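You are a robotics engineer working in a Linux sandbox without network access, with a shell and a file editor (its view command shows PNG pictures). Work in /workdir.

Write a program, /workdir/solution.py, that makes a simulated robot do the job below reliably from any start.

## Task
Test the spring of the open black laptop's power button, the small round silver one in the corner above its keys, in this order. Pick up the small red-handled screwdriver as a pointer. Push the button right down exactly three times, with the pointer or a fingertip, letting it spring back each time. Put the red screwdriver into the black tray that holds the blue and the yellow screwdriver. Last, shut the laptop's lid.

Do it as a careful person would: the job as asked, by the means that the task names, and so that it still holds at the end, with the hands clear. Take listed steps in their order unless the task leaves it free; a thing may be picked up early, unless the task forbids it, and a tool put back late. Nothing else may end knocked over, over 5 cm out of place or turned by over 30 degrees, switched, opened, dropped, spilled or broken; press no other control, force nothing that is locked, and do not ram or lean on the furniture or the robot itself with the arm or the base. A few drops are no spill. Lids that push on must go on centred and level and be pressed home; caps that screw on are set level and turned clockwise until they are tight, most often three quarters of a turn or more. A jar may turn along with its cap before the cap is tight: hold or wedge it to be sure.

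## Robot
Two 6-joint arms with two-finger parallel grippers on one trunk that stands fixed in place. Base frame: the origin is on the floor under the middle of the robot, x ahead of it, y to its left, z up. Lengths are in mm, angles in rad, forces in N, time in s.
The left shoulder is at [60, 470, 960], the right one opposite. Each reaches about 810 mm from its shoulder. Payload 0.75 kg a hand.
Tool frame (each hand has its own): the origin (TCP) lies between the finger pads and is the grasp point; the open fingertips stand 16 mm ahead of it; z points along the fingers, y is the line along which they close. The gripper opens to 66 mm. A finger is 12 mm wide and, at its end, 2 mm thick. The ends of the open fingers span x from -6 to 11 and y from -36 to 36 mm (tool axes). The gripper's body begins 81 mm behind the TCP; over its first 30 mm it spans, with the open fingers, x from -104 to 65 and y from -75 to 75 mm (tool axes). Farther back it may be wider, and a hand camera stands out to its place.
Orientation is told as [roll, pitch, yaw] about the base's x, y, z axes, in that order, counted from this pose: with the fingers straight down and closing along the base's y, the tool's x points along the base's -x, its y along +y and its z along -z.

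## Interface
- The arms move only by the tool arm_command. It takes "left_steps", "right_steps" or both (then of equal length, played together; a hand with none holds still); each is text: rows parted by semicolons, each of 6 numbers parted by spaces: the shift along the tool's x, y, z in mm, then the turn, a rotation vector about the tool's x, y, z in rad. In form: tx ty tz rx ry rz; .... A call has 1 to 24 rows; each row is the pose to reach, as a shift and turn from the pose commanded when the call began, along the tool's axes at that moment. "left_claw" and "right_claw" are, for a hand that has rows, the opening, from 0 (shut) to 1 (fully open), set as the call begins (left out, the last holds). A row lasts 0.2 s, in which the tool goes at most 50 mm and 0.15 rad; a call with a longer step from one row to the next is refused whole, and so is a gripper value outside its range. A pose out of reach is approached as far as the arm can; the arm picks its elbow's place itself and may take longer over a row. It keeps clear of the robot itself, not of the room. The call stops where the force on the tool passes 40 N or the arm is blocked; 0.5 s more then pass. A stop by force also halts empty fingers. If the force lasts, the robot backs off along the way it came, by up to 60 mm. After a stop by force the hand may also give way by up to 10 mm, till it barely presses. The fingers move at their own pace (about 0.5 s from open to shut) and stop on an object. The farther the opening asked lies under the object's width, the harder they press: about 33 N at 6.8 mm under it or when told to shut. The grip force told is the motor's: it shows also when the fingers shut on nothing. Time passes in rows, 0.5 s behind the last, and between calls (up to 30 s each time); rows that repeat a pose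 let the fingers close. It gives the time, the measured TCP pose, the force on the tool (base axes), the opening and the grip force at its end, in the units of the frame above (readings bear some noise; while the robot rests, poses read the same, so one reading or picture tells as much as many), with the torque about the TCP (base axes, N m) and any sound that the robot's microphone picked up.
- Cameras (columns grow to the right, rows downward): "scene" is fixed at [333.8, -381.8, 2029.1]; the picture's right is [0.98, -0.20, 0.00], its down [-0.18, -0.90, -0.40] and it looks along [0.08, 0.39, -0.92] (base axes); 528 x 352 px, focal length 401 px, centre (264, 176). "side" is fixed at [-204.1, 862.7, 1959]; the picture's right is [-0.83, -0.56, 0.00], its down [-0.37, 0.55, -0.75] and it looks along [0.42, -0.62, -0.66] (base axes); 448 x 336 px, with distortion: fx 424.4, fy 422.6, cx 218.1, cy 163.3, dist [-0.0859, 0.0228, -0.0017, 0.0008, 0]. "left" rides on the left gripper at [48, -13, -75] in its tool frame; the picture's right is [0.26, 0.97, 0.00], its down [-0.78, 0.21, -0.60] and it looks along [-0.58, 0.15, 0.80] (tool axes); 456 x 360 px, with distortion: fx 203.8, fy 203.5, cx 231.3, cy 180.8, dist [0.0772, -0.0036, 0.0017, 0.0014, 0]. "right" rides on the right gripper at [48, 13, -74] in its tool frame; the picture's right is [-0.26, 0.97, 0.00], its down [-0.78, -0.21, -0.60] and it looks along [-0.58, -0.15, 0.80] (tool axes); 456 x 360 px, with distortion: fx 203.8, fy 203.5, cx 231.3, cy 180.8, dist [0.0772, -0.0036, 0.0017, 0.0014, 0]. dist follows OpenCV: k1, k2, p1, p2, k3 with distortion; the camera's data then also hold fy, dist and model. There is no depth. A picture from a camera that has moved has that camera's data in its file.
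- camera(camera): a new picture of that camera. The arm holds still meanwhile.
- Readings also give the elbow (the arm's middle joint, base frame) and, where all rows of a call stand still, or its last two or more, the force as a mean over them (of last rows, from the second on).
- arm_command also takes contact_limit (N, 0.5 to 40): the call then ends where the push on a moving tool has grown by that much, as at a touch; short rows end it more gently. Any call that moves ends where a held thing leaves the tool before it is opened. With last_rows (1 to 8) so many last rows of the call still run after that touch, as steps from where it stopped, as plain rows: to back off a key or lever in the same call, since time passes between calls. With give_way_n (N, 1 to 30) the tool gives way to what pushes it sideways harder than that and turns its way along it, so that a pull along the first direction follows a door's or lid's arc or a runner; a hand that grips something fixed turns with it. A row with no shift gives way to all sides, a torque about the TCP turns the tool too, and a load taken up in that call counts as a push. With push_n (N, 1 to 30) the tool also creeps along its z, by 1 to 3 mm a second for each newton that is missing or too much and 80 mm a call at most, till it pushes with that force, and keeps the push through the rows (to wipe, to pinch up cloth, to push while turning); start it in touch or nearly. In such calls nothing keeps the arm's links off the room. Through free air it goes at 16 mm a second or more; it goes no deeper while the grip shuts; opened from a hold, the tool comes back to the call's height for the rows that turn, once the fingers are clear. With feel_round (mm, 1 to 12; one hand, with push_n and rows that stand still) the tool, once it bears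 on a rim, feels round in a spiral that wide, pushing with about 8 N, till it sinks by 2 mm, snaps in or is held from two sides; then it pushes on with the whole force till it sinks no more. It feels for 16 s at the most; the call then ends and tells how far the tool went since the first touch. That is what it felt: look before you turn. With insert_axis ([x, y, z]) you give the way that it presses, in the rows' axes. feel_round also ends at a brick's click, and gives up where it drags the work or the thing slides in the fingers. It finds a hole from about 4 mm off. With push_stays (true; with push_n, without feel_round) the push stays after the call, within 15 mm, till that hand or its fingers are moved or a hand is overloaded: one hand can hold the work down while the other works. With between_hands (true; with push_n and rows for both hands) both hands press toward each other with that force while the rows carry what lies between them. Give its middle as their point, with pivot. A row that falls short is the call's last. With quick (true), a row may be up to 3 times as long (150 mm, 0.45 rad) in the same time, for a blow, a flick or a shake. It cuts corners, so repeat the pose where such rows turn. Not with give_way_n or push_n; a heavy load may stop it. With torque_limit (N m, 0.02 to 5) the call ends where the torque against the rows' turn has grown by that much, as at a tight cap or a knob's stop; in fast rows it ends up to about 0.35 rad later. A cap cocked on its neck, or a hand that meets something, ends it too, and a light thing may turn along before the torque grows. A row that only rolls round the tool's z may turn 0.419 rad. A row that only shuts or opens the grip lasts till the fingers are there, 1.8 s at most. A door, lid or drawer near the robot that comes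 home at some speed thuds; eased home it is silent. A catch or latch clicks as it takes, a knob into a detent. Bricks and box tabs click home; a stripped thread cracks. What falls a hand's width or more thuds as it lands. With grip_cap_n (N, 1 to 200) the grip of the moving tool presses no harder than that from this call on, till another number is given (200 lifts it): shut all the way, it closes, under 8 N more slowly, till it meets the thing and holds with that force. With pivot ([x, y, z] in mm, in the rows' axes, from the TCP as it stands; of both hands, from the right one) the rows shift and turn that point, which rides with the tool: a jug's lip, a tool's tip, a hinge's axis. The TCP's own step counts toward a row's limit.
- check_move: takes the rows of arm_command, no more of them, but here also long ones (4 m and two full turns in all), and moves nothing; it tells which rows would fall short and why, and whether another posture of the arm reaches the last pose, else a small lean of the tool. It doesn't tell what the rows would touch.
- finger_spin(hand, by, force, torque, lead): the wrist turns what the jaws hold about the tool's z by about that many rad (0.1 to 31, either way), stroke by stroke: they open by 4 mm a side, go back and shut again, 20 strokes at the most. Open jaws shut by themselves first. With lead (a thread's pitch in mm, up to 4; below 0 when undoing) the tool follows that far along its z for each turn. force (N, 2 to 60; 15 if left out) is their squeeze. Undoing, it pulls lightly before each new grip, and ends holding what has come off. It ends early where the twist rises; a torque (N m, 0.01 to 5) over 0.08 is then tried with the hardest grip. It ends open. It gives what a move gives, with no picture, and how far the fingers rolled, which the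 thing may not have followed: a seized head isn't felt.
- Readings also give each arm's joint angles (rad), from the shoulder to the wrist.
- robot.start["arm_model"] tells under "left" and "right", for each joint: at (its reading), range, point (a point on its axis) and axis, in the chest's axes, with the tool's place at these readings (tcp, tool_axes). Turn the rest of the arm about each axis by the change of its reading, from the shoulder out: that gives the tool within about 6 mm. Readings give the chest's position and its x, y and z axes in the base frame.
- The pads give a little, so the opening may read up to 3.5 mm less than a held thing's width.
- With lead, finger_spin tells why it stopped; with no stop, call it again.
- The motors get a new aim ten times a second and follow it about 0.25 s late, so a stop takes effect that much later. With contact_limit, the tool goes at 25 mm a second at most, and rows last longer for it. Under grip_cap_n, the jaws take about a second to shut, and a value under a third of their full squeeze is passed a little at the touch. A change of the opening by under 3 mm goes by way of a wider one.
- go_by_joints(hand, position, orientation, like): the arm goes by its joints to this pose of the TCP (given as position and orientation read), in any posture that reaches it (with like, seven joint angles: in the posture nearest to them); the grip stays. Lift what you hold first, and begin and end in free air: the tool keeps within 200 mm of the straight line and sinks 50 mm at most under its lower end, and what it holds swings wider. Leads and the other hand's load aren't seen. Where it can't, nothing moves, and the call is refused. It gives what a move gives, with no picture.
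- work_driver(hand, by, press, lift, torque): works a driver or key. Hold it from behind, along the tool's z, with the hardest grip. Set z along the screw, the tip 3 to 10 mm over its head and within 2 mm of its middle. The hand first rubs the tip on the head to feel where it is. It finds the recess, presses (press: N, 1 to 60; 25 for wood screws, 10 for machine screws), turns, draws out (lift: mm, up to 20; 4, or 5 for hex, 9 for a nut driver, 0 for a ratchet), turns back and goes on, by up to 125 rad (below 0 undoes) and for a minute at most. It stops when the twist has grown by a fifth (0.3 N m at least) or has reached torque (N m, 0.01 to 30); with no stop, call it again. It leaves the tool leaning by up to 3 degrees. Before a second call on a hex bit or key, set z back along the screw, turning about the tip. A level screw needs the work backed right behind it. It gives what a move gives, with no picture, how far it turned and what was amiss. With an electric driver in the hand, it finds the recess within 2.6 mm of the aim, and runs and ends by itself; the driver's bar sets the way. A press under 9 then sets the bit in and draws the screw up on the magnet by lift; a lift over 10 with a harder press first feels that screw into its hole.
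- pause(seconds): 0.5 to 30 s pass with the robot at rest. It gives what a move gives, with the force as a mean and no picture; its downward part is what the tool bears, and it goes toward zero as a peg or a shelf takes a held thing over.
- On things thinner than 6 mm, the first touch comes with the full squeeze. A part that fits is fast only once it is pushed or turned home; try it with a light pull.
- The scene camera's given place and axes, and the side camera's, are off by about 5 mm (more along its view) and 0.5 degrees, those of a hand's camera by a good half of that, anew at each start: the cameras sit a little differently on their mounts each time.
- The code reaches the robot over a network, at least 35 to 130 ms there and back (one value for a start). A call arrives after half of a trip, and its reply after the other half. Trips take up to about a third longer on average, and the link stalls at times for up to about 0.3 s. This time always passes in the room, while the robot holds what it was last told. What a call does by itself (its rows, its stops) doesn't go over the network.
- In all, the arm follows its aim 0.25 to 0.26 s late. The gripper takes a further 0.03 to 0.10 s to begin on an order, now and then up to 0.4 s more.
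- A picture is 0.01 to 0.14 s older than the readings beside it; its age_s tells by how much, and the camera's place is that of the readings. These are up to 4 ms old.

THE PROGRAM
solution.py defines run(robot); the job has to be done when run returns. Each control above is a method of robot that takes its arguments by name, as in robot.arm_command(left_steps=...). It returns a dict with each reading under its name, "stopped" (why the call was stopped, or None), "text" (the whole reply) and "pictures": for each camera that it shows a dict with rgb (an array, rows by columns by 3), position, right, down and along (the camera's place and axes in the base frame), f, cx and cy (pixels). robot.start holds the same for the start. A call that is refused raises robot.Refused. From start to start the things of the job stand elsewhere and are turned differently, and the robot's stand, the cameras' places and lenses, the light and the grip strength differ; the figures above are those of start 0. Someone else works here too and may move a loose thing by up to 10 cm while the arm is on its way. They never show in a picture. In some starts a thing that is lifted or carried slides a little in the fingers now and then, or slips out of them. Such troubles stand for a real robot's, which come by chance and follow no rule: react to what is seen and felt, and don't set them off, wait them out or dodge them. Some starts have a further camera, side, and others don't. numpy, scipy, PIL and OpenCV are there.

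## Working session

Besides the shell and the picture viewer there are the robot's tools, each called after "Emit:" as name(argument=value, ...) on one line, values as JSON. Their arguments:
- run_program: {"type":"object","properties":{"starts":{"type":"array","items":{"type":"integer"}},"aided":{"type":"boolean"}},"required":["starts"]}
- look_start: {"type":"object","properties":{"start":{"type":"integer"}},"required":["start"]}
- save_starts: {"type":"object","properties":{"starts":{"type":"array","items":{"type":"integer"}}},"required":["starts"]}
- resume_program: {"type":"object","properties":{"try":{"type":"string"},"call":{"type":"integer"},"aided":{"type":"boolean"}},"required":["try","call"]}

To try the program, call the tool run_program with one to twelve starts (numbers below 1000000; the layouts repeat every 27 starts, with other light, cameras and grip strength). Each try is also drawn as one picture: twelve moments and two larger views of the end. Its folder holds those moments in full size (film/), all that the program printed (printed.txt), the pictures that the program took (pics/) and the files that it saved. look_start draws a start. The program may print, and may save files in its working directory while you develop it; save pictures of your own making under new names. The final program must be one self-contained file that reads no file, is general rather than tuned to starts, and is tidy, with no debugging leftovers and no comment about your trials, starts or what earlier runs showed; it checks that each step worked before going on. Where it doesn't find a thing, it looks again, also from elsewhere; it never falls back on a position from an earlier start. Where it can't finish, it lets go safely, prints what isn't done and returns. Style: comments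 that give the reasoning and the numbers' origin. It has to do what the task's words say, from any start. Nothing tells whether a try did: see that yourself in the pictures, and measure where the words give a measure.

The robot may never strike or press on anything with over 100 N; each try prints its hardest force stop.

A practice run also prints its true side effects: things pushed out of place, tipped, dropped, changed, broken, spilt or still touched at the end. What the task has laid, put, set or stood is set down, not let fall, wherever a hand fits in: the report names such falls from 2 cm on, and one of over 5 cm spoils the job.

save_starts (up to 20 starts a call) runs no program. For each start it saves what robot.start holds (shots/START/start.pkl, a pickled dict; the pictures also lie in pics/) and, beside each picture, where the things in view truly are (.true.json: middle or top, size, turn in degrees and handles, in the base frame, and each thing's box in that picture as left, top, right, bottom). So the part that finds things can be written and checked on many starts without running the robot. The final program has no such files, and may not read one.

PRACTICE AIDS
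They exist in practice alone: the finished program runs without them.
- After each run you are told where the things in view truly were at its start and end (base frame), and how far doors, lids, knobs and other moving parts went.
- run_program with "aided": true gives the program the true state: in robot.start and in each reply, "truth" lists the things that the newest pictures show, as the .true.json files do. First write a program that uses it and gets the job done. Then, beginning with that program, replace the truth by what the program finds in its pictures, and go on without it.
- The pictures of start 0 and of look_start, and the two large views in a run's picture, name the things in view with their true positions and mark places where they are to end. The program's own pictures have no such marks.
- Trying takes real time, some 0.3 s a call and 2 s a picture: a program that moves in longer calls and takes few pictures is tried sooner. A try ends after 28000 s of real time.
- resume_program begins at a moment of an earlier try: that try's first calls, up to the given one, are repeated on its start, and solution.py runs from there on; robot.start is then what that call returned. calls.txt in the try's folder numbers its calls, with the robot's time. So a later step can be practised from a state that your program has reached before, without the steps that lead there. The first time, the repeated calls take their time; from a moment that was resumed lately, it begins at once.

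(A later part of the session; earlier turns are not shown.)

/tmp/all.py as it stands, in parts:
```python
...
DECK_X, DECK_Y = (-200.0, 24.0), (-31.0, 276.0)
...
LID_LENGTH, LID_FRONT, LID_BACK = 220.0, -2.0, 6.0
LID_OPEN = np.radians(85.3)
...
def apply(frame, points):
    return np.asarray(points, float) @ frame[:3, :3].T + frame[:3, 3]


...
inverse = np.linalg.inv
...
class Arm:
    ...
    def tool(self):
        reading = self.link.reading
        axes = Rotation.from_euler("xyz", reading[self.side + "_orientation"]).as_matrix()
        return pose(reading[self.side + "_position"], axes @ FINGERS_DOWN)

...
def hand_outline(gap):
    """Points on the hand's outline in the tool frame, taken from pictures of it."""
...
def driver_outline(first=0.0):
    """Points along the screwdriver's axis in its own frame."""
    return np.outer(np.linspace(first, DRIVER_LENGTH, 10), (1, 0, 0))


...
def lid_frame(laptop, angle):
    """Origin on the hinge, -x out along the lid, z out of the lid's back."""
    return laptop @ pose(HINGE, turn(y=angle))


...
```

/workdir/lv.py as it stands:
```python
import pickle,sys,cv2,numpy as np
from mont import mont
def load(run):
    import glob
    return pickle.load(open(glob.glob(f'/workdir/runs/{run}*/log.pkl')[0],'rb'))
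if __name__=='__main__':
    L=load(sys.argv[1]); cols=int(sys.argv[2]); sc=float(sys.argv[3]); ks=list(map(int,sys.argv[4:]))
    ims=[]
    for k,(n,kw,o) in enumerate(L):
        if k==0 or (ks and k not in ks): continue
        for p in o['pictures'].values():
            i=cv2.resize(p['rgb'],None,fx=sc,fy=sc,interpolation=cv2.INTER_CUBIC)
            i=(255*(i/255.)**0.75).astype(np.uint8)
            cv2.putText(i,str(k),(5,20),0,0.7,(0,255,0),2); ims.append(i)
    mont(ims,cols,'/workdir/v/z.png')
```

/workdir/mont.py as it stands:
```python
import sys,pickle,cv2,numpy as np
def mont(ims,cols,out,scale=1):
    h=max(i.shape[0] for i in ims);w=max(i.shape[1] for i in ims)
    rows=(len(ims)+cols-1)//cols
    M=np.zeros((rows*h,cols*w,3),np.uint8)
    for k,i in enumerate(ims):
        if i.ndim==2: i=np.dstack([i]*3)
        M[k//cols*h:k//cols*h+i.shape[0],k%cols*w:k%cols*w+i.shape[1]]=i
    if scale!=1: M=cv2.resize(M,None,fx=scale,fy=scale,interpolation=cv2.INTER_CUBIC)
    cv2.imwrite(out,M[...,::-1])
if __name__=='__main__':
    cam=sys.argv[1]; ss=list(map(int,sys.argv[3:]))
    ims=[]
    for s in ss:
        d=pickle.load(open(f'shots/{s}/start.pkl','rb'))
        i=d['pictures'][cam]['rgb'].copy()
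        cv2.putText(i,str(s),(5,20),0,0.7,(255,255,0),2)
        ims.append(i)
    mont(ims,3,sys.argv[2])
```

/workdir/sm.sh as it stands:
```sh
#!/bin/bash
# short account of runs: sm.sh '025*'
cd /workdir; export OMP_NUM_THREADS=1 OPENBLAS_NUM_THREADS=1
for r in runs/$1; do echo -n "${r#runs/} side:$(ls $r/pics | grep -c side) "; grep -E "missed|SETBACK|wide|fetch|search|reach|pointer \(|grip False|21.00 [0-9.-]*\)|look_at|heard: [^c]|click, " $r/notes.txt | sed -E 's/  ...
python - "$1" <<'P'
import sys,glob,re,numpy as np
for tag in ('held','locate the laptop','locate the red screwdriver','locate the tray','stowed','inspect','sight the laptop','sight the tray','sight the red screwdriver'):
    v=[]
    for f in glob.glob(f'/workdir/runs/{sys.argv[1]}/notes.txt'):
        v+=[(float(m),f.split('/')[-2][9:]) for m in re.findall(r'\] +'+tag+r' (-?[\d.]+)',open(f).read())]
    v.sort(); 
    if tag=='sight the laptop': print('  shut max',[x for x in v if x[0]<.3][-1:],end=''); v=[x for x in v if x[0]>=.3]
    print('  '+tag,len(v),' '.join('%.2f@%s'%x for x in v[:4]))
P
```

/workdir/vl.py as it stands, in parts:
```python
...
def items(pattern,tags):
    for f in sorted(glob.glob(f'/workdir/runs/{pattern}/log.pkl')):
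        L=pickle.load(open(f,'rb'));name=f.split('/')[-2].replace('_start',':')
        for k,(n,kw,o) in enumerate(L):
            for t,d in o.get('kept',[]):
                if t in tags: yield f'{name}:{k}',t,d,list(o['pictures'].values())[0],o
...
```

Emit:
run_program(starts=[217,219,222,220,223,226,235,213], aided=true)

```text
start 217: the program ran to its end; ended at 256 s after 96 calls; force stops 0; side effects: none; picture: runs/030_start217/film.png
truly, at the start (base frame, mm): precision screwdriver middle [484.0, -386.0, 887.0], turned 138.0 degrees; screwdriver tray top [482.0, -241.0, 884.0], turned -90.0 degrees; laptop lid middle [483.0, 50.0, 1017.0], turned to 85.3 degrees (shut 0.0, open 120.0); scrubbing brush middle [447.0, 550.0, 922.0], turned 0.0 degrees; vice jaw middle [360.0, 740.0, 950.0], slid to 0.0 (shut 0.0, open 80.0); vice screw bar middle [285.0, 740.0, 926.0], turned to 0.0 degrees (shut 0.0, open -200.0); precision screwdriver middle [480.0, -279.0, 891.0], turned -93.0 degrees; edge connector strip middle [448.0, 241.0, 881.0], turned -114.0 degrees; screwdriver tray middle [482.0, -241.0, 900.0], turned -93.0 degrees; spray bottle trigger middle [595.0, 748.0, 1105.0], turned to -0.0 degrees (shut 0.0, open 20.0); memory board middle [539.0, 291.0, 881.0], turned 2.0 degrees; precision screwdriver middle [483.0, -227.0, 891.0], turned -93.0 degrees; antenna lead middle [392.0, -137.0, 870.0]; antenna lead middle [413.0, -142.0, 868.0]
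truly, at the end (base frame, mm): precision screwdriver middle [478.0, -253.0, 891.0], turned -94.0 degrees; screwdriver tray top [482.0, -242.0, 884.0], turned -90.0 degrees; laptop lid middle [382.0, 41.0, 912.0], turned to -0.0 degrees (shut 0.0, open 120.0); scrubbing brush middle [447.0, 550.0, 922.0], turned 0.0 degrees; vice jaw middle [360.0, 740.0, 950.0], slid to 0.0 (shut 0.0, open 80.0); vice screw bar middle [285.0, 740.0, 926.0], turned to 0.0 degrees (shut 0.0, open -200.0); precision screwdriver middle [480.0, -280.0, 891.0], turned -94.0 degrees; edge connector strip middle [448.0, 241.0, 881.0], turned -114.0 degrees; screwdriver tray middle [482.0, -242.0, 900.0], turned -94.0 degrees; memory board middle [539.0, 291.0, 881.0], turned 2.0 degrees; precision screwdriver middle [483.0, -228.0, 891.0], turned -94.0 degrees; spray bottle trigger middle [595.0, 748.0, 1105.0], turned to -0.0 degrees (shut 0.0, open 20.0); antenna lead middle [392.0, -137.0, 870.0]; antenna lead middle [412.0, -143.0, 868.0]; board fragment middle [650.0, -550.0, 884.0], turned -90.0 degrees; plastic offcut middle [577.0, -200.0, 922.0], turned -145.0 degrees
truly, parts that move: laptop lid turns from 0 (shut) to 120 (open) degrees: 85.3 at the start, -0 to 85.3 on the way, -0 at the end; vice jaw slides from 0 (shut) to 80 (open) mm: 0 at the start, 0 to 0 on the way, 0 at the end; vice screw bar turns from 0 (shut) to -200 (open) degrees: 0 at the start, 0 to 0 on the way, 0 at the end; spray bottle trigger turns from 0 (shut) to 20 (open) degrees: -0 at the start, -0 to -0 on the way, -0 at the end; laptop power button slides from 0 (shut) to 1 (open) mm: -0 at the start, -0 to 1.1 on the way, -0 at the end
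All done.

start 219: the program ran to its end; ended at 312 s after 128 calls; force stops 0; side effects: none; picture: runs/030_start219/film.png
truly, at the start (base frame, mm): precision screwdriver middle [669.0, -384.0, 887.0], turned 23.0 degrees; screwdriver tray top [469.0, -250.0, 884.0], turned 110.0 degrees; laptop lid middle [483.0, 50.0, 1017.0], turned to 85.3 degrees (shut 0.0, open 120.0); scrubbing brush middle [447.0, 550.0, 922.0], turned 0.0 degrees; plastic offcut middle [394.0, -322.0, 922.0], turned 55.0 degrees; vice jaw middle [360.0, 740.0, 950.0], slid to 0.0 (shut 0.0, open 80.0); vice screw bar middle [285.0, 740.0, 926.0], turned to 0.0 degrees (shut 0.0, open -200.0); precision screwdriver middle [473.0, -263.0, 891.0], turned 106.0 degrees; screwdriver tray middle [469.0, -250.0, 900.0], turned 106.0 degrees; precision screwdriver middle [458.0, -214.0, 891.0], turned 106.0 degrees; edge connector strip middle [448.0, 241.0, 881.0], turned -114.0 degrees; memory board middle [539.0, 291.0, 881.0], turned 2.0 degrees; coax socket middle [588.0, 270.0, 885.0], turned -76.0 degrees; antenna lead middle [392.0, -137.0, 870.0]; coax socket middle [610.0, 288.0, 885.0], turned -38.0 degrees
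truly, at the end (base frame, mm): precision screwdriver middle [465.0, -240.0, 891.0], turned 106.0 degrees; screwdriver tray top [469.0, -250.0, 884.0], turned 110.0 degrees; laptop lid middle [382.0, 42.0, 912.0], turned to -0.0 degrees (shut 0.0, open 120.0); scrubbing brush middle [447.0, 550.0, 922.0], turned 0.0 degrees; plastic offcut middle [394.0, -321.0, 922.0], turned 55.0 degrees; vice jaw middle [360.0, 740.0, 950.0], slid to 0.0 (shut 0.0, open 80.0); precision screwdriver middle [473.0, -263.0, 891.0], turned 106.0 degrees; vice screw bar middle [285.0, 740.0, 926.0], turned to 0.0 degrees (shut 0.0, open -200.0); screwdriver tray middle [469.0, -250.0, 900.0], turned 106.0 degrees; precision screwdriver middle [458.0, -214.0, 891.0], turned 106.0 degrees; edge connector strip middle [448.0, 241.0, 881.0], turned -114.0 degrees; memory board middle [539.0, 291.0, 881.0], turned 2.0 degrees; coax socket middle [588.0, 270.0, 885.0], turned -76.0 degrees; antenna lead middle [392.0, -137.0, 870.0]; antenna lead middle [412.0, -142.0, 868.0]; coax socket middle [610.0, 288.0, 885.0], turned -38.0 degrees
truly, parts that move: laptop lid turns from 0 (shut) to 120 (open) degrees: 85.3 at the start, -0 to 85.3 on the way, -0 at the end; vice jaw slides from 0 (shut) to 80 (open) mm: 0 at the start, 0 to 0 on the way, 0 at the end; vice screw bar turns from 0 (shut) to -200 (open) degrees: 0 at the start, 0 to 0 on the way, 0 at the end; disk eraser switch turns from -22 (shut) to 22 (open) degrees: -22 at the start, -22 to -22 on the way, -22 at the end; laptop power button slides from 0 (shut) to 1 (open) mm: -0 at the start, -0 to 1.1 on the way, -0 at the end
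All done.

start 222: the program ran to its end; ended at 288 s after 110 calls; force stops 0; side effects: none; picture: runs/030_start222/film.png
truly, at the start (base frame, mm): precision screwdriver middle [508.0, -284.0, 887.0], turned -48.0 degrees; screwdriver tray top [482.0, -141.0, 884.0], turned -90.0 degrees; laptop lid middle [483.0, 150.0, 1017.0], turned to 85.3 degrees (shut 0.0, open 120.0); scrubbing brush middle [447.0, 650.0, 922.0], turned 0.0 degrees; edge connector strip middle [448.0, 341.0, 881.0], turned -114.0 degrees; memory board middle [539.0, 391.0, 881.0], turned 2.0 degrees; coax socket middle [588.0, 370.0, 885.0], turned -76.0 degrees; coax socket middle [610.0, 388.0, 885.0], turned -38.0 degrees; coax socket middle [603.0, 349.0, 885.0], turned -76.0 degrees; laptop middle [384.0, 143.0, 894.0], turned -86.0 degrees; coax socket middle [618.0, 369.0, 885.0], turned -22.0 degrees; vice jaw middle [360.0, 840.0, 950.0], slid to 0.0 (shut 0.0, open 80.0); coax socket middle [639.0, 410.0, 885.0], turned -140.0 degrees; vice screw bar middle [285.0, 840.0, 926.0], turned to 0.0 degrees (shut 0.0, open -200.0); plastic offcut middle [653.0, 405.0, 891.0], turned -76.0 degrees; precision screwdriver middle [480.0, -179.0, 891.0], turned -93.0 degrees
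truly, at the end (base frame, mm): precision screwdriver middle [481.0, -145.0, 891.0], turned -94.0 degrees; screwdriver tray top [482.0, -141.0, 884.0], turned -90.0 degrees; laptop lid middle [382.0, 142.0, 912.0], turned to -0.0 degrees (shut 0.0, open 120.0); edge connector strip middle [448.0, 341.0, 881.0], turned -114.0 degrees; scrubbing brush middle [447.0, 650.0, 922.0], turned 0.0 degrees; memory board middle [539.0, 391.0, 881.0], turned 2.0 degrees; coax socket middle [588.0, 370.0, 885.0], turned -76.0 degrees; coax socket middle [610.0, 388.0, 885.0], turned -38.0 degrees; coax socket middle [603.0, 349.0, 885.0], turned -76.0 degrees; coax socket middle [618.0, 369.0, 885.0], turned -22.0 degrees; laptop middle [384.0, 141.0, 894.0], turned -87.0 degrees; coax socket middle [639.0, 410.0, 885.0], turned -140.0 degrees; vice jaw middle [360.0, 840.0, 950.0], slid to 0.0 (shut 0.0, open 80.0); plastic offcut middle [653.0, 405.0, 891.0], turned -76.0 degrees; vice screw bar middle [285.0, 840.0, 926.0], turned to 0.0 degrees (shut 0.0, open -200.0); board fragment middle [650.0, -450.0, 884.0], turned -90.0 degrees
truly, parts that move: laptop lid turns from 0 (shut) to 120 (open) degrees: 85.3 at the start, -0 to 86.2 on the way, -0 at the end; vice jaw slides from 0 (shut) to 80 (open) mm: 0 at the start, 0 to 0 on the way, 0 at the end; vice screw bar turns from 0 (shut) to -200 (open) degrees: 0 at the start, 0 to 0 on the way, 0 at the end; laptop power button slides from 0 (shut) to 1 (open) mm: -0 at the start, -0 to 1.1 on the way, -0 at the end
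All done.

start 220: the program ran to its end; ended at 264 s after 108 calls; force stops 0; side effects: none; picture: runs/030_start220/film.png
truly, at the start (base frame, mm): precision screwdriver middle [705.0, -350.0, 887.0], turned 44.0 degrees; screwdriver tray top [532.0, -191.0, 884.0], turned -90.0 degrees; laptop lid middle [533.0, 100.0, 1017.0], turned to 85.3 degrees (shut 0.0, open 120.0); scrubbing brush middle [497.0, 600.0, 922.0], turned 0.0 degrees; vice screw bar middle [335.0, 790.0, 926.0], turned to 0.0 degrees (shut 0.0, open -200.0); vice jaw middle [410.0, 790.0, 950.0], slid to 0.0 (shut 0.0, open 80.0); memory board middle [589.0, 341.0, 881.0], turned 2.0 degrees; precision screwdriver middle [530.0, -229.0, 891.0], turned -93.0 degrees
truly, at the end (base frame, mm): precision screwdriver middle [528.0, -206.0, 891.0], turned 87.0 degrees; screwdriver tray top [532.0, -191.0, 884.0], turned -90.0 degrees; laptop lid middle [432.0, 92.0, 912.0], turned to -0.0 degrees (shut 0.0, open 120.0); scrubbing brush middle [497.0, 600.0, 922.0], turned 0.0 degrees; vice screw bar middle [335.0, 790.0, 926.0], turned to 0.0 degrees (shut 0.0, open -200.0); vice jaw middle [410.0, 790.0, 950.0], slid to 0.0 (shut 0.0, open 80.0); memory board middle [589.0, 341.0, 881.0], turned 2.0 degrees; precision screwdriver middle [530.0, -229.0, 891.0], turned -93.0 degrees; screwdriver tray middle [532.0, -191.0, 900.0], turned -93.0 degrees; coax socket middle [638.0, 320.0, 885.0], turned -76.0 degrees; coax socket middle [660.0, 338.0, 885.0], turned -38.0 degrees; precision screwdriver middle [533.0, -177.0, 891.0], turned -93.0 degrees
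truly, parts that move: laptop lid turns from 0 (shut) to 120 (open) degrees: 85.3 at the start, -0 to 85.3 on the way, -0 at the end; vice screw bar turns from 0 (shut) to -200 (open) degrees: 0 at the start, 0 to 0 on the way, 0 at the end; vice jaw slides from 0 (shut) to 80 (open) mm: 0 at the start, 0 to 0 on the way, 0 at the end; laptop power button slides from 0 (shut) to 1 (open) mm: -0 at the start, -0 to 1.1 on the way, -0 at the end
All done.

start 223: the program ran to its end; ended at 295 s after 122 calls; force stops 0; side effects: none; picture: runs/030_start223/film.png
truly, at the start (base frame, mm): precision screwdriver middle [576.0, -397.0, 887.0], turned -35.0 degrees; screwdriver tray top [432.0, -241.0, 884.0], turned -90.0 degrees; laptop lid middle [433.0, 50.0, 1017.0], turned to 85.3 degrees (shut 0.0, open 120.0); scrubbing brush middle [397.0, 550.0, 922.0], turned 0.0 degrees; vice jaw middle [310.0, 740.0, 950.0], slid to 0.0 (shut 0.0, open 80.0); precision screwdriver middle [430.0, -279.0, 891.0], turned -93.0 degrees; vice screw bar middle [235.0, 740.0, 926.0], turned to 0.0 degrees (shut 0.0, open -200.0); edge connector strip middle [398.0, 241.0, 881.0], turned -114.0 degrees; screwdriver tray middle [432.0, -241.0, 900.0], turned -93.0 degrees; spray bottle trigger middle [545.0, 748.0, 1105.0], turned to -0.0 degrees (shut 0.0, open 20.0); memory board middle [489.0, 291.0, 881.0], turned 2.0 degrees; precision screwdriver middle [433.0, -227.0, 891.0], turned -93.0 degrees; board fragment middle [600.0, -550.0, 884.0], turned -90.0 degrees; plastic offcut middle [527.0, -199.0, 922.0], turned -145.0 degrees; coax socket middle [589.0, 310.0, 885.0], turned -140.0 degrees; board fragment middle [567.0, -243.0, 896.0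], turned 131.0 degrees
truly, at the end (base frame, mm): precision screwdriver middle [431.0, -257.0, 891.0], turned 86.0 degrees; screwdriver tray top [432.0, -242.0, 884.0], turned -91.0 degrees; laptop lid middle [331.0, 42.0, 912.0], turned to -0.0 degrees (shut 0.0, open 120.0); scrubbing brush middle [397.0, 550.0, 922.0], turned 0.0 degrees; vice jaw middle [310.0, 740.0, 950.0], slid to 0.0 (shut 0.0, open 80.0); precision screwdriver middle [429.0, -289.0, 891.0], turned -94.0 degrees; vice screw bar middle [235.0, 740.0, 926.0], turned to 0.0 degrees (shut 0.0, open -200.0); edge connector strip middle [398.0, 241.0, 881.0], turned -114.0 degrees; screwdriver tray middle [432.0, -242.0, 900.0], turned -94.0 degrees; memory board middle [489.0, 291.0, 881.0], turned 2.0 degrees; precision screwdriver middle [432.0, -240.0, 891.0], turned 86.0 degrees; spray bottle trigger middle [545.0, 748.0, 1105.0], turned to -0.0 degrees (shut 0.0, open 20.0); board fragment middle [600.0, -550.0, 884.0], turned -90.0 degrees; plastic offcut middle [527.0, -203.0, 922.0], turned -146.0 degrees; coax socket middle [589.0, 310.0, 885.0], turned -140.0 degrees; plastic offcut middle [603.0, 305.0, 891.0], turned -76.0 degrees
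truly, parts that move: laptop lid turns from 0 (shut) to 120 (open) degrees: 85.3 at the start, -0 to 85.3 on the way, -0 at the end; vice jaw slides from 0 (shut) to 80 (open) mm: 0 at the start, 0 to 0 on the way, 0 at the end; vice screw bar turns from 0 (shut) to -200 (open) degrees: 0 at the start, 0 to 0 on the way, 0 at the end; spray bottle trigger turns from 0 (shut) to 20 (open) degrees: -0 at the start, -0 to -0 on the way, -0 at the end; laptop power button slides from 0 (shut) to 1 (open) mm: -0 at the start, -0 to 1.1 on the way, -0 at the end
All done.

start 226: the program ran to its end; ended at 301 s after 118 calls; force stops 0; side effects: none; picture: runs/030_start226/film.png
truly, at the start (base frame, mm): precision screwdriver middle [459.0, -247.0, 887.0], turned 17.0 degrees; screwdriver tray top [532.0, -91.0, 884.0], turned -90.0 degrees; laptop lid middle [533.0, 200.0, 1017.0], turned to 85.3 degrees (shut 0.0, open 120.0); edge connector strip middle [498.0, 391.0, 881.0], turned -114.0 degrees; scrubbing brush middle [497.0, 700.0, 922.0], turned 0.0 degrees; memory board middle [589.0, 441.0, 881.0], turned 2.0 degrees; laptop middle [434.0, 193.0, 894.0], turned -86.0 degrees; coax socket middle [638.0, 420.0, 885.0], turned -76.0 degrees
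truly, at the end (base frame, mm): precision screwdriver middle [538.0, -105.0, 891.0], turned 87.0 degrees; screwdriver tray top [532.0, -91.0, 884.0], turned -90.0 degrees; laptop lid middle [432.0, 192.0, 912.0], turned to -0.0 degrees (shut 0.0, open 120.0); edge connector strip middle [498.0, 391.0, 881.0], turned -114.0 degrees; scrubbing brush middle [497.0, 700.0, 922.0], turned 0.0 degrees; memory board middle [589.0, 441.0, 881.0], turned 2.0 degrees; laptop middle [434.0, 192.0, 894.0], turned -87.0 degrees; coax socket middle [638.0, 420.0, 885.0], turned -76.0 degrees; coax socket middle [653.0, 399.0, 885.0], turned -76.0 degrees; coax socket middle [660.0, 438.0, 885.0], turned -38.0 degrees; coax socket middle [668.0, 419.0, 885.0], turned -22.0 degrees; coax socket middle [689.0, 460.0, 885.0], turned -140.0 degrees
truly, parts that move: laptop lid turns from 0 (shut) to 120 (open) degrees: 85.3 at the start, -0 to 85.3 on the way, -0 at the end; laptop power button slides from 0 (shut) to 1 (open) mm: -0 at the start, -0 to 1.1 on the way, -0 at the end
All done.

start 235: the program ran to its end; ended at 288 s after 114 calls; force stops 0; side effects: none; picture: runs/030_start235/film.png
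truly, at the start (base frame, mm): precision screwdriver middle [386.0, -486.0, 887.0], turned -103.0 degrees; laptop power button middle [429.0, -123.0, 906.0], slid to -0.0 (shut 0.0, open 1.0); screwdriver tray top [432.0, -291.0, 884.0], turned -90.0 degrees; laptop lid middle [433.0, -1.0, 1017.0], turned to 85.3 degrees (shut 0.0, open 120.0); scrubbing brush middle [397.0, 500.0, 922.0], turned 0.0 degrees; vice jaw middle [310.0, 690.0, 950.0], slid to 0.0 (shut 0.0, open 80.0); vice screw bar middle [235.0, 690.0, 926.0], turned to 0.0 degrees (shut 0.0, open -200.0); screwdriver tray middle [432.0, -291.0, 900.0], turned -93.0 degrees; precision screwdriver middle [430.0, -329.0, 891.0], turned -93.0 degrees; precision screwdriver middle [433.0, -277.0, 891.0], turned -93.0 degrees; antenna lead middle [342.0, -187.0, 870.0]; antenna lead middle [363.0, -193.0, 868.0]; plastic offcut middle [527.0, -249.0, 922.0], turned -145.0 degrees; edge connector strip middle [398.0, 191.0, 881.0], turned -114.0 degrees; memory board middle [489.0, 241.0, 881.0], turned 2.0 degrees; spray bottle middle [545.0, 735.0, 1015.0], turned 90.0 degrees
truly, at the end (base frame, mm): precision screwdriver middle [427.0, -297.0, 891.0], turned 87.0 degrees; screwdriver tray top [432.0, -291.0, 884.0], turned -90.0 degrees; laptop lid middle [331.0, -8.0, 912.0], turned to -0.0 degrees (shut 0.0, open 120.0); scrubbing brush middle [397.0, 500.0, 922.0], turned 0.0 degrees; vice jaw middle [310.0, 690.0, 950.0], slid to 0.0 (shut 0.0, open 80.0); vice screw bar middle [235.0, 690.0, 926.0], turned to 0.0 degrees (shut 0.0, open -200.0); precision screwdriver middle [430.0, -329.0, 891.0], turned -93.0 degrees; screwdriver tray middle [432.0, -291.0, 900.0], turned -93.0 degrees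; precision screwdriver middle [432.0, -252.0, 891.0], turned 92.0 degrees; plastic offcut middle [527.0, -249.0, 922.0], turned -145.0 degrees; antenna lead middle [362.0, -193.0, 868.0]; antenna lead middle [342.0, -187.0, 870.0]; edge connector strip middle [398.0, 191.0, 881.0], turned -114.0 degrees; memory board middle [489.0, 241.0, 881.0], turned 2.0 degrees; board fragment middle [567.0, -293.0, 896.0], turned 131.0 degrees; spray bottle middle [545.0, 735.0, 1015.0], turned 90.0 degrees
truly, parts that move: laptop power button slides from 0 (shut) to 1 (open) mm: -0 at the start, -0 to 1.1 on the way, -0 at the end; laptop lid turns from 0 (shut) to 120 (open) degrees: 85.3 at the start, -0 to 85.3 on the way, -0 at the end; vice jaw slides from 0 (shut) to 80 (open) mm: 0 at the start, 0 to 0 on the way, 0 at the end; vice screw bar turns from 0 (shut) to -200 (open) degrees: 0 at the start, 0 to 0 on the way, 0 at the end; disk eraser switch turns from -22 (shut) to 22 (open) degrees: -22 at the start, -22 to -22 on the way, -22 at the end
All done.

start 213: the program ran to its end; ended at 245 s after 97 calls; force stops 0; side effects: none; picture: runs/030_start213/film.png
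truly, at the start (base frame, mm): precision screwdriver middle [518.0, -496.0, 887.0], turned -92.0 degrees; screwdriver tray top [454.0, -326.0, 884.0], turned 66.0 degrees; laptop lid middle [483.0, 50.0, 1017.0], turned to 85.3 degrees (shut 0.0, open 120.0); plastic offcut middle [351.0, -326.0, 922.0], turned 11.0 degrees; scrubbing brush middle [447.0, 550.0, 922.0], turned 0.0 degrees; precision screwdriver middle [448.0, -338.0, 891.0], turned 63.0 degrees; screwdriver tray middle [454.0, -326.0, 900.0], turned 63.0 degrees; vice jaw middle [360.0, 740.0, 950.0], slid to 0.0 (shut 0.0, open 80.0); vice screw bar middle [285.0, 740.0, 926.0], turned to 0.0 degrees (shut 0.0, open -200.0); precision screwdriver middle [471.0, -292.0, 891.0], turned 63.0 degrees; edge connector strip middle [448.0, 241.0, 881.0], turned -114.0 degrees; memory board middle [539.0, 291.0, 881.0], turned 2.0 degrees
truly, at the end (base frame, mm): precision screwdriver middle [460.0, -312.0, 891.0], turned 62.0 degrees; screwdriver tray top [455.0, -325.0, 884.0], turned 67.0 degrees; laptop lid middle [381.0, 43.0, 912.0], turned to -0.0 degrees (shut 0.0, open 120.0); plastic offcut middle [351.0, -326.0, 922.0], turned 12.0 degrees; scrubbing brush middle [447.0, 550.0, 922.0], turned 0.0 degrees; precision screwdriver middle [448.0, -338.0, 891.0], turned 63.0 degrees; screwdriver tray middle [455.0, -325.0, 900.0], turned 63.0 degrees; precision screwdriver middle [472.0, -292.0, 891.0], turned 63.0 degrees; vice jaw middle [360.0, 740.0, 950.0], slid to 0.0 (shut 0.0, open 80.0); vice screw bar middle [285.0, 740.0, 926.0], turned to 0.0 degrees (shut 0.0, open -200.0); edge connector strip middle [448.0, 241.0, 881.0], turned -114.0 degrees; memory board middle [539.0, 291.0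, 881.0], turned 2.0 degrees; board fragment middle [650.0, -550.0, 884.0], turned -90.0 degrees; coax socket middle [639.0, 310.0, 885.0], turned -140.0 degrees; board fragment middle [617.0, -243.0, 896.0], turned 131.0 degrees; plastic offcut middle [653.0, 305.0, 891.0], turned -76.0 degrees
truly, parts that move: laptop lid turns from 0 (shut) to 120 (open) degrees: 85.3 at the start, -0 to 85.3 on the way, -0 at the end; vice jaw slides from 0 (shut) to 80 (open) mm: 0 at the start, 0 to 0 on the way, 0 at the end; vice screw bar turns from 0 (shut) to -200 (open) degrees: 0 at the start, 0 to 0 on the way, 0 at the end; disk eraser switch turns from -22 (shut) to 22 (open) degrees: -22 at the start, -22 to -22 on the way, -22 at the end; disk eraser drawer slides from 0 (shut) to 125 (open) mm: 0 at the start, 0 to 0 on the way, 0 at the end; laptop power button slides from 0 (shut) to 1 (open) mm: -0 at the start, -0 to 1.1 on the way, -0 at the end
All done.
```

```bash
cd /workdir && ./sm.sh '030*' && python tr.py '030*' | cut -c1-260; grep -h mount runs/030*/notes.txt
```

```text
030_start213 side:2 [13] wide fit 0.06 0.67; [35] pointer (61 25 -35 9.63)
030_start217 side:2 [15] search 0.58 [ 426.1 -449.3 886.7]; [37] pointer (61 25 -40 10.62)
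030_start219 side:2 [14] wide fit 0.12 0.17; [14] search 0.37 [ 746.7 -313.3 891.6]; [20] grip False (75 -36 0 180 30.00 24.24); [22] grip False (75 -36 0 180 30.00 17.34); [24] grip False (75 -36 0 180 30.00 19.34); [26] grip False (75 -36 0 180 30.00 19.74); [34] fetch [-138.5 -57.5 0. ] 43.85; [106] look_at [ 469.4 -246.3 881.6] 330 75 0; [67] pointer (61 28 -30 10.27)
030_start220 side:2 [7] grip False (20 -18 9 0 30.00 21.80); [10] wide fit 0.12 0.18; [10] grip False (20 -27 9 0 30.00 12.64); [12] grip False (20 -27 9 0 30.00 13.70); [14] grip False (20 -27 9 0 30.00 13.65); [21] fetch [-90.5 -53.2 0. ] 30.05; [65] !! None ['heard: click, click']; [87] look_at [ 531.9 -191.5 878.5] 330 75 0; [51] pointer (55 34 -50 9.52)
030_start222 side:2 [87] look_at [ 480.8 -147. 880. ] 330 75 0; [47] pointer (61 37 -50 8.79)
030_start223 side:2 [28] SETBACK slipped out of the fingers False [ 590.5 -329. 939.1]; [100] look_at [ 433.8 -244.8 876.2] 330 75 0; [58] pointer (61 28 -25 10.31)
030_start226 side:2 [9] look_at [547.2 -97.6 880. ] 330 75 0; [12] look_at [ 464.4 -224.6 886.3] 330 75 0; [70] wide fit 0.31 0.45; [73] look_at [609.8 -92.7 881.5] 330 60 0; [76] look_at [ 533. -112. 880.] 330 75 0; [97] look_at [542. -96.8 876.3] 330 75 0; [34] pointer (61 25 -35 10.04)
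030_start235 side:2 [25] SETBACK slipped out of the fingers False [ 427.3 -452.7 1005. ]; [28] look_at [ 418.3 -494.2 887. ] 330 75 0; [76] wide fit 0.47 0.49; [90] look_at [ 434. -295. 876.8] 330 75 0; [54] pointer (61 28 -30 9.98)
  held 113 0.49@217 0.51@217 0.52@217 0.52@219
  locate the laptop 60 0.37@226 0.42@226 0.42@226 0.43@219
  locate the red screwdriver 50 0.17@219 0.39@217 0.41@217 0.43@222
  locate the tray 50 0.15@226 0.18@220 0.24@222 0.28@222
  stowed 8 0.57@223 0.61@217 0.62@235 0.64@220
  inspect 16 0.50@223 0.50@235 0.54@223 0.56@220
  shut max [(0.16, '222')]  sight the laptop 34 0.46@223 0.46@223 0.46@223 0.46@223
  sight the tray 14 0.31@226 0.38@235 0.42@226 0.44@226
  sight the red screwdriver 32 0.22@226 0.24@220 0.25@235 0.32@223
030_start213 13:RED [-78  32   0]; 68:RED [ 18 149   4]; 76:RED [2 3 0]; 97:lid [-102   -7 -105]
030_start217 68:RED [ -5 133   5]; 96:lid [-101   -9 -105]
030_start219 14:RED [30  5  0]; 44:RED [-134  -57    0]; 102:RED [-100  196    3]; 128:lid [-101   -8 -105]
030_start220 30:RED [-95 -57   0]; 83:RED [-81 201   4]; 108:lid [-101   -8 -105]
030_start222 15:RED [56  6  0]; 66:lid [2 0 0]; 83:RED [-83 134   4]; 89:screwd [1 9 0]; 110:lid [-103   -8 -105]
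030_start223 31:RED [ 0 10  0]; 96:RED [-145  128    3]; 102:RED [0 2 1]; 102:screwd [ -1 -10   0]; 102:screwd [ -1 -13   0]; 122:lid [-102   -8 -105]
030_start226 70:RED [ 74 140   3]; 92:RED [4 2 0]; 118:lid [-101   -8 -105]
030_start235 28:RED [30 24  0]; 86:RED [ 12 168   3]; 94:RED [-1 -3  1]; 94:RED [ 5 45  0]; 96:RED [ -5 -45   0]; 96:RED [ 5 45  0]; 99:RED [ -5 -45   0]; 114:lid [-102   -7 -105]; 114:RED [ 5 45  0]
[1] mount 0.59 [-0.7 -2.3 -2.5]
[1] mount 0.73 [-5.9  1.6  4.4]
[1] mount 0.76 [ 2.6  0.  -1.9]
[1] mount 0.74 [2.8 2.3 1.4]
[1] mount 0.77 [-4.6 -2.3  8.6]
[1] mount 0.70 [-0.2  0.9 -3.7]
[1] mount 0.65 [-10.8  -5.7   8.2]
[1] mount 0.62 [ 0.8 -1.8  7.2]
```

```bash
cd /workdir && sed -n '/^\[51\] pointer/,/^\[72\]/p' runs/030_start220/notes.txt | grep -vE "held|locate|travel" | cut -c1-170; echo; sed -n '/^\[47\] pointer/,/^\[72\]/p' runs/030_start222/notes.txt | grep -vE "locate|travel" | cut -c1-170
```

```text
[51] pointer (55 34 -50 9.52)
[52] homing 90 t=119 at [469.  -71.7 990.5] err [-0.1 -2.9 -3.7] ang 0.7 qerr [ -2   0   6 -18  -2   6] bias [ 1  3 -5  9  0 -3] F [-12.1, -8.8, 0.3] gap 12.2
[53]    cap [-45.6 -65.4  58.7]
[53]    off 4.45
[54] homing 50 t=124 at [488.1 -41.4 969.8] err [ 0.2 -1.2 -1.7] ang 0.6 qerr [  0   3  -2 -31  -3  28] bias [  1   2  -4  22   1 -14] F [-12.2, -11.7, 1.6] gap 12.2
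[55]    cap [-24.7 -36.7  37.9]
[55]    off 2.23
[56] homing 20 t=128 at [501.  -21.  951.7] err [ 0.2 -2.5 -3.2] ang 0.3 qerr [ -3   0  10  15  -9 -16] bias [ 2  2 -8 22  5 -8] F [-12.3, -11.8, 3.2] gap 12.2
[57]    cap [-10.9 -16.7  20. ]
[57]    off 2.90
[58] homing 0 t=134 at [509.   -4.4 942.4] err [-1.  -0.1 -1. ] ang 0.5 qerr [0 2 1 6 1 0] bias [ 2  1 -9 19  5 -8] F [-15.4, -13.2, 1.7] gap 12.2
[59]    cap [-1.8 -0.3 10.4]
[59]    off 1.47
[60]    !! None ['heard: click']
[60]    stroke [509.1  -3.3 932.4] 2.39 1
[60] pressed 1 [-1.7  0.7  0.6]
[62] lifted 1 [-2.2  1.4 13.9]
[63] homing 0 t=143 at [510.8  -4.8 947. ] err [ 0.7 -0.1  3. ] ang 0.3 qerr [ 0  0 -6 -9  0 10] bias [  2   1  -7  23   5 -12] F [10.8, 9.8, -3.4] gap 12.2
[64]    cap [-0.2 -1.6 15.7]
[64]    off 1.72
[65]    !! None ['heard: click, click']
[65]    stroke [511.3  -6.2 931.5] 3.33 3
[65] pressed 3 [-0.1 -3.1  0.4]
[66] lifted 3 [-0.5 -3.6  9.2]
[68]    laying (0 0 0 9.67)
[71] homing 100 t=166 at [ 512.2 -199.3  998.7] err [-3.7  2.   1.2] ang 1.2 qerr [  2   0  -2  13  10 -14] bias [ 0 -1 -5 15  1 -4] F [-24.6, -14.7, -10.2] gap 12.2

[47] pointer (61 37 -50 8.79)
[48] homing 90 t=128 at [ 435.3  -36.8 1005.9] err [-0.1 -2.  -0.4] ang 0.3 qerr [-3 -2  3 -8  2  3] bias [ 0  0 -5 11 -1 -8] F [-11.7, -10.8, -1.1] gap 11.6
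[49]    held 0.65 [36.1 -0.8 15.1] [-0.1 -8.2] [65. 66. 66.]
[49]    cap [-33.7 -68.2  67. ]
[49]    off 4.84
[50] homing 50 t=134 at [448.2  -4.  980.4] err [ 0.8 -0.7 -1.2] ang 0.3 qerr [ 1  1  2 -1 -9 -3] bias [ 0  0 -6 11  2 -7] F [-10.4, -12.4, 0.3] gap 11.6
[51]    held 0.65 [35.7 -1.  15.2] [-0.1 -8.7] [65. 65. 65.]
[51]    cap [-19.3 -35.1  41.7]
[51]    off 0.90
[52] homing 20 t=138 at [457.   15.9 961.3] err [-1.  -1.2 -1.6] ang 0.5 qerr [ -1   0   1 -13   6  10] bias [  0   0  -6  17   2 -11] F [-13.9, -13.1, -0.2] gap 11.6
[53]    held 0.63 [35.8 -1.  15.2] [-0.1 -8.7] [63. 63. 63.]
[53]    cap [ -9.2 -15.5  22.6]
[53]    off 1.40
[54] homing 0 t=143 at [462.6  30.1 948.9] err [-2.2 -1.1 -1.8] ang 0.3 qerr [ -1  -4   9  13   0 -17] bias [  1   1 -10  12   2  -4] F [-12.7, -13.1, 1.1] gap 11.6
[55]    held 0.63 [36.2 -1.1 15.3] [-0.1 -8.7] [63. 63. 63.]
[55]    cap [-2.6 -1.2 10.1]
[55]    off 2.31
[56]    !! None ['heard: click']
[56]    stroke [463.9  32.3 939.8] 1.97 1
[56] pressed 1 [-1.   0.4  1.1]
[58] lifted 1 [-1.7  1.6 17. ]
[59] homing 0 t=153 at [463.7  31.9 952.9] err [-0.8  1.3  2.4] ang 0.6 qerr [  2  -2   2  12  -8 -13] bias [  0   1 -11   7   5   1] F [7.3, 7.8, 1.0] gap 11.6
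[60]    held 0.60 [36.1 -0.7 15.2] [-0.1 -8.6] [60. 60. 60.]
[60]    cap [-1.8  0.3 14.3]
[60]    off 1.80
[61]    !! None ['heard: click']
[61]    stroke [465.4  30.5 939.2] 3.18 2
[61] pressed 2 [ 0.1 -1.9  0.6]
[63] lifted 2 [-1.  -2.1 15.3]
[63] homing 0 t=162 at [464.7  29.6 953.9] err [-0.3 -1.5  3.3] ang 0.0 qerr [ -2  -7   0 -16   6  13] bias [  0   1 -11   7   5   1] F [16.2, 15.4, -3.4] gap 11.6
[64]    held 0.64 [36.2 -1.  13.7] [ 0.  -6.3] [64. 64. 64.]
[64]    cap [-1.5 -3.6 16.4]
[64]    off 3.53
[65] homing 0 t=167 at [465.7  32.4 950. ] err [ 0.3 -0.2  0.5] ang 0.2 qerr [-2  2 -4 -2  4 -3] bias [ 0  0 -9  7  4  2] F [-14.6, -14.8, 1.1] gap 11.6
[66]    held 0.63 [36.1 -0.9 13.9] [ 0.1 -6.8] [63. 64. 64.]
[66]    cap [-0.3 -0.4 12.3]
[66]    off 0.42
[67]    !! None ['heard: click']
[67]    stroke [467.3  33.8 938.9] 2.40 3
[67] pressed 3 [1.9 0.5 1.3]
[69] lifted 3 [ 0.8  1.  14. ]
[71]    laying (0 0 0 23.93)
[74] homing 100 t=191 at [ 440.1 -137.8 1015.5] err [-1.5  0.6  0.7] ang 0.5 qerr [-1 -6  8  8 -3  8] bias [  0   1 -13   2   5   1] F [-19.7, -17.4, -9.4] gap 11.6
[75]    held 0.64 [34.8 -0.5 13.7] [-0.1 -6.7] [64. 64. 64.]
[75]    laying (0 0 0 23.80)
[75]    off 7.19
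[75]    laying (0 0 0 23.80)
[76] homing 55 t=195 at [ 436.3 -139.8  958.7] err [ 0.1 -0.4  2.2] ang 0.4 qerr [  0   4 -14  -3  14   4] bias [ 0  0 -7  3 -1 -1] F [18.9, 14.6, 3.2] gap 11.6
[77]    held 0.64 [34.8 -0.4 13.5] [ 0.1 -6.3] [64. 64. 64.]
[77]    laying (0 0 0 23.69)
[77]    off 2.27
[77]    laying (0 0 0 23.69)
[78] homing 20 t=198 at [ 437.6 -140.9  919.7] err [ 0.1  0.  -0.2] ang 0.3 qerr [ 1  1  0 -3 -2 -5] bias [ 0 -1 -7  3  0  1] F [1.7, 1.9, 5.4] gap 11.6
[79]    held 0.68 [34.7 -0.5 13.6] [ 0.1 -6.5] [68. 68. 68.]
[79]    laying (0 0 0 23.65)
[79]    off 1.65
[79]    laying (0 0 0 23.65)
[81]    stroke 903.00 1.94 3 [-17.0, -12.2, -0.4]
[82]    stroke 901.90 5.19 3 [-8.9, -7.3, 4.9]
[82] down t=204 at [ 437.9 -142.1  901.9] err [-1.  -0.4  1.9] ang 0.7 qerr [-1  0 -7  2 13  9] bias [ 0 -2 -6  3  0  1] F [-8.9, -7.3, 4.9] gap 11.6
[83]    held 0.64 [34.7 -0.4 12.8] [ 0.  -5.2] [64. 65. 65.]
[83] inside [-79.2   0.5  13.4] [74.7  1.9  8.9]
[87] look_at [ 480.8 -147.   880. ] 330 75 0
[89] inspect 0.59 [ 472.7 -137.7  876.4]
[89] stowed 0.70
[89] inside [-78.3  -2.5  12.1] [75.7 -3.7 12.3]
[91] sight the laptop 0.61 2.23 fixed [471.6  47.2 905. ] 4.52
[94] sight the laptop 0.61 2.23 fixed [471.5  47.  905. ] 4.51
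[95] behind t=237 at [ 523.3  303.9 1093.2] err [-1.2  1.3 -0.6] ang 0.7 qerr [ 1 -1 -4 12  5 -1] bias [ 1  0  3 -8 -2  4] F [-8.0, 1.0, -5.3] gap 0.0
[104]    stroke 930.10 12.25 3 [-2.6, 8.5, 28.2]
[105]    stroke 930.20 14.96 3 [-14.4, 6.8, 25.6]
[105] closed True t=276 at [389.9 286.1 930.2] err [-0.9 -1.7 -2.1] ang 1.6 qerr [  1  -3  23 -41 -23  44] bias [ 1  0  3 -8 -2  4] F [-14.4, 6.8, 25.6] gap 0.0
[110] sight the laptop 0.16 0.53 fixed [ 548.  -107.6  905. ] -26.70
```

```bash
cd /workdir && python - <<'E'
import glob,re,collections
for run in sorted({f.split('/')[1][:3] for f in glob.glob('runs/*/notes.txt')}):
    c=collections.Counter();ex=[]
    for f in glob.glob(f'runs/{run}*/notes.txt'):
        for l in open(f):
            if 'heard' in l:
                k=l.count('click'); c[k]+=1
                if k>1: ex.append(f.split('/')[1]+l[:6])
    print(run,dict(c),ex[:6])
E
ls dev; grep -c . dev/* | head -30
```

```text
012 {1: 15, 0: 4} []
013 {1: 30} []
014 {1: 30} []
015 {} []
016 {1: 9, 0: 1} []
017 {} []
018 {1: 12, 0: 1} []
020 {1: 14, 0: 2, 2: 1} ['020_start0[69]  ']
021 {1: 12, 0: 1} []
022 {1: 59, 2: 1} ['022_start0[163] ']
023 {1: 109} []
024 {1: 30, 0: 1} []
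025 {1: 33} []
028 {1: 18, 0: 1} []
029 {1: 18, 0: 1} []
030 {1: 22, 2: 1} ['030_start220[65]  ']
cal1.py
click1.py
click2.py
e1.py
e2.py
e3.py
e4.py
e5.py
e_job_aided.py
lib0.py
lib1.py
lid1.py
model.py
press1.py
slip1.py
dev/cal1.py:21
dev/click1.py:23
dev/click2.py:33
dev/e1.py:20
dev/e2.py:37
dev/e3.py:24
dev/e4.py:23
dev/e5.py:11
dev/e_job_aided.py:272
dev/lib0.py:37
dev/lib1.py:38
dev/lid1.py:40
dev/model.py:1
dev/press1.py:23
dev/slip1.py:19
```

```bash
cd /workdir && export OMP_NUM_THREADS=1 OPENBLAS_NUM_THREADS=1 && cat > t40.py <<'E'
from vl import *
for run in sys.argv[1:]:
  for name,t,d,p,o in list(items(run,['locate'])):
    if d['thing']!='the laptop' or d['spread']>3.1: continue
    lap=d['found'];tool=d['tool']; lid=lid_frame(lap,LID_OPEN)
    H=hand_outline(d['gap']); X=np.array([(x,y*(d['gap']/2+44),-58) for x in(-17,17) for y in(-1,1)])
    def front(P,F):
        q=apply(inverse(lid)@F,P); ok=(q[:,1]>DECK_Y[0])&(q[:,0]>-220); dd=np.where(ok,LID_FRONT-q[:,2],99); k=dd.argmin(); return '%.1f %s y%.0f'%(dd[k],P[k].round(),q[k,1])
    ang=[x for x in o.get('truth',[]) if 'lid' in str(x.get('name',''))]
    print(name,'hand',front(H,tool),'| bulge',front(X,tool),'| driver',front(driver_outline(),tool@d['held']), 'lap tilt',np.degrees(Rotation.from_matrix(lap[:3,:3]).as_rotvec()).round(1))
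E
python t40.py 030_start222 030_start220 025_start60 029_start217; python lv.py 030_start222 2 2 60 66
```

```text
030:222:55 hand 11.6 [-27. -77. -76.] y-15 | bulge 23.7 [-17. -50. -58.] y-12 | driver 15.9 [0. 0. 0.] y-4 lap tilt [0.8 2.2 3. ]
030:222:60 hand 12.7 [-27. -77. -76.] y-15 | bulge 24.2 [-17. -50. -58.] y-11 | driver 14.8 [0. 0. 0.] y-2 lap tilt [0.9 2.5 3.3]
030:222:64 hand 12.5 [-27. -77. -76.] y-17 | bulge 23.9 [-17. -50. -58.] y-14 | driver 14.6 [0. 0. 0.] y-6 lap tilt [0.9 2.6 3.4]
030:222:66 hand 11.9 [-27. -77. -76.] y-14 | bulge 23.2 [-17. -50. -58.] y-11 | driver 13.6 [0. 0. 0.] y-3 lap tilt [0.9 2.7 3.8]
030:220:59 hand 9.9 [-27. -77. -76.] y-13 | bulge 20.7 [-17. -50. -58.] y-8 | driver 15.9 [0. 0. 0.] y-3 lap tilt [-1.3 -0.5  5.3]
030:220:64 hand 7.9 [-27. -77. -76.] y-14 | bulge 18.6 [-17. -50. -58.] y-9 | driver 13.9 [0. 0. 0.] y-4 lap tilt [-1.4 -0.4  5.2]
025:60:54 hand 8.5 [-27. -77. -76.] y-17 | bulge 19.5 [-17. -50. -58.] y-12 | driver 13.5 [0. 0. 0.] y-3 lap tilt [0.6 2.  2.9]
025:60:59 hand 8.6 [-27. -77. -76.] y-16 | bulge 20.2 [-17. -50. -58.] y-12 | driver 16.2 [0. 0. 0.] y-3 lap tilt [0.9 1.5 1.8]
025:60:61 hand 9.2 [-27. -77. -76.] y-17 | bulge 20.4 [-17. -50. -58.] y-12 | driver 15.8 [0. 0. 0.] y-4 lap tilt [0.7 2.  2.8]
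025:60:65 hand 7.5 [-27. -77. -76.] y-16 | bulge 18.8 [-17. -50. -58.] y-12 | driver 14.5 [0. 0. 0.] y-3 lap tilt [1.  1.9 2.8]
029:217:45 hand 6.3 [-27. -77. -76.] y-18 | bulge 17.2 [-17. -50. -58.] y-12 | driver 14.0 [0. 0. 0.] y-5 lap tilt [-0.   1.   3.9]
029:217:48 hand 5.7 [-27. -77. -76.] y-16 | bulge 16.4 [-17. -50. -58.] y-10 | driver 13.5 [0. 0. 0.] y-5 lap tilt [0.2 0.9 3.9]
029:217:52 hand 8.0 [-27. -77. -76.] y-15 | bulge 18.4 [-17. -50. -58.] y-9 | driver 15.2 [0. 0. 0.] y-5 lap tilt [0.4 0.8 4.1]
```

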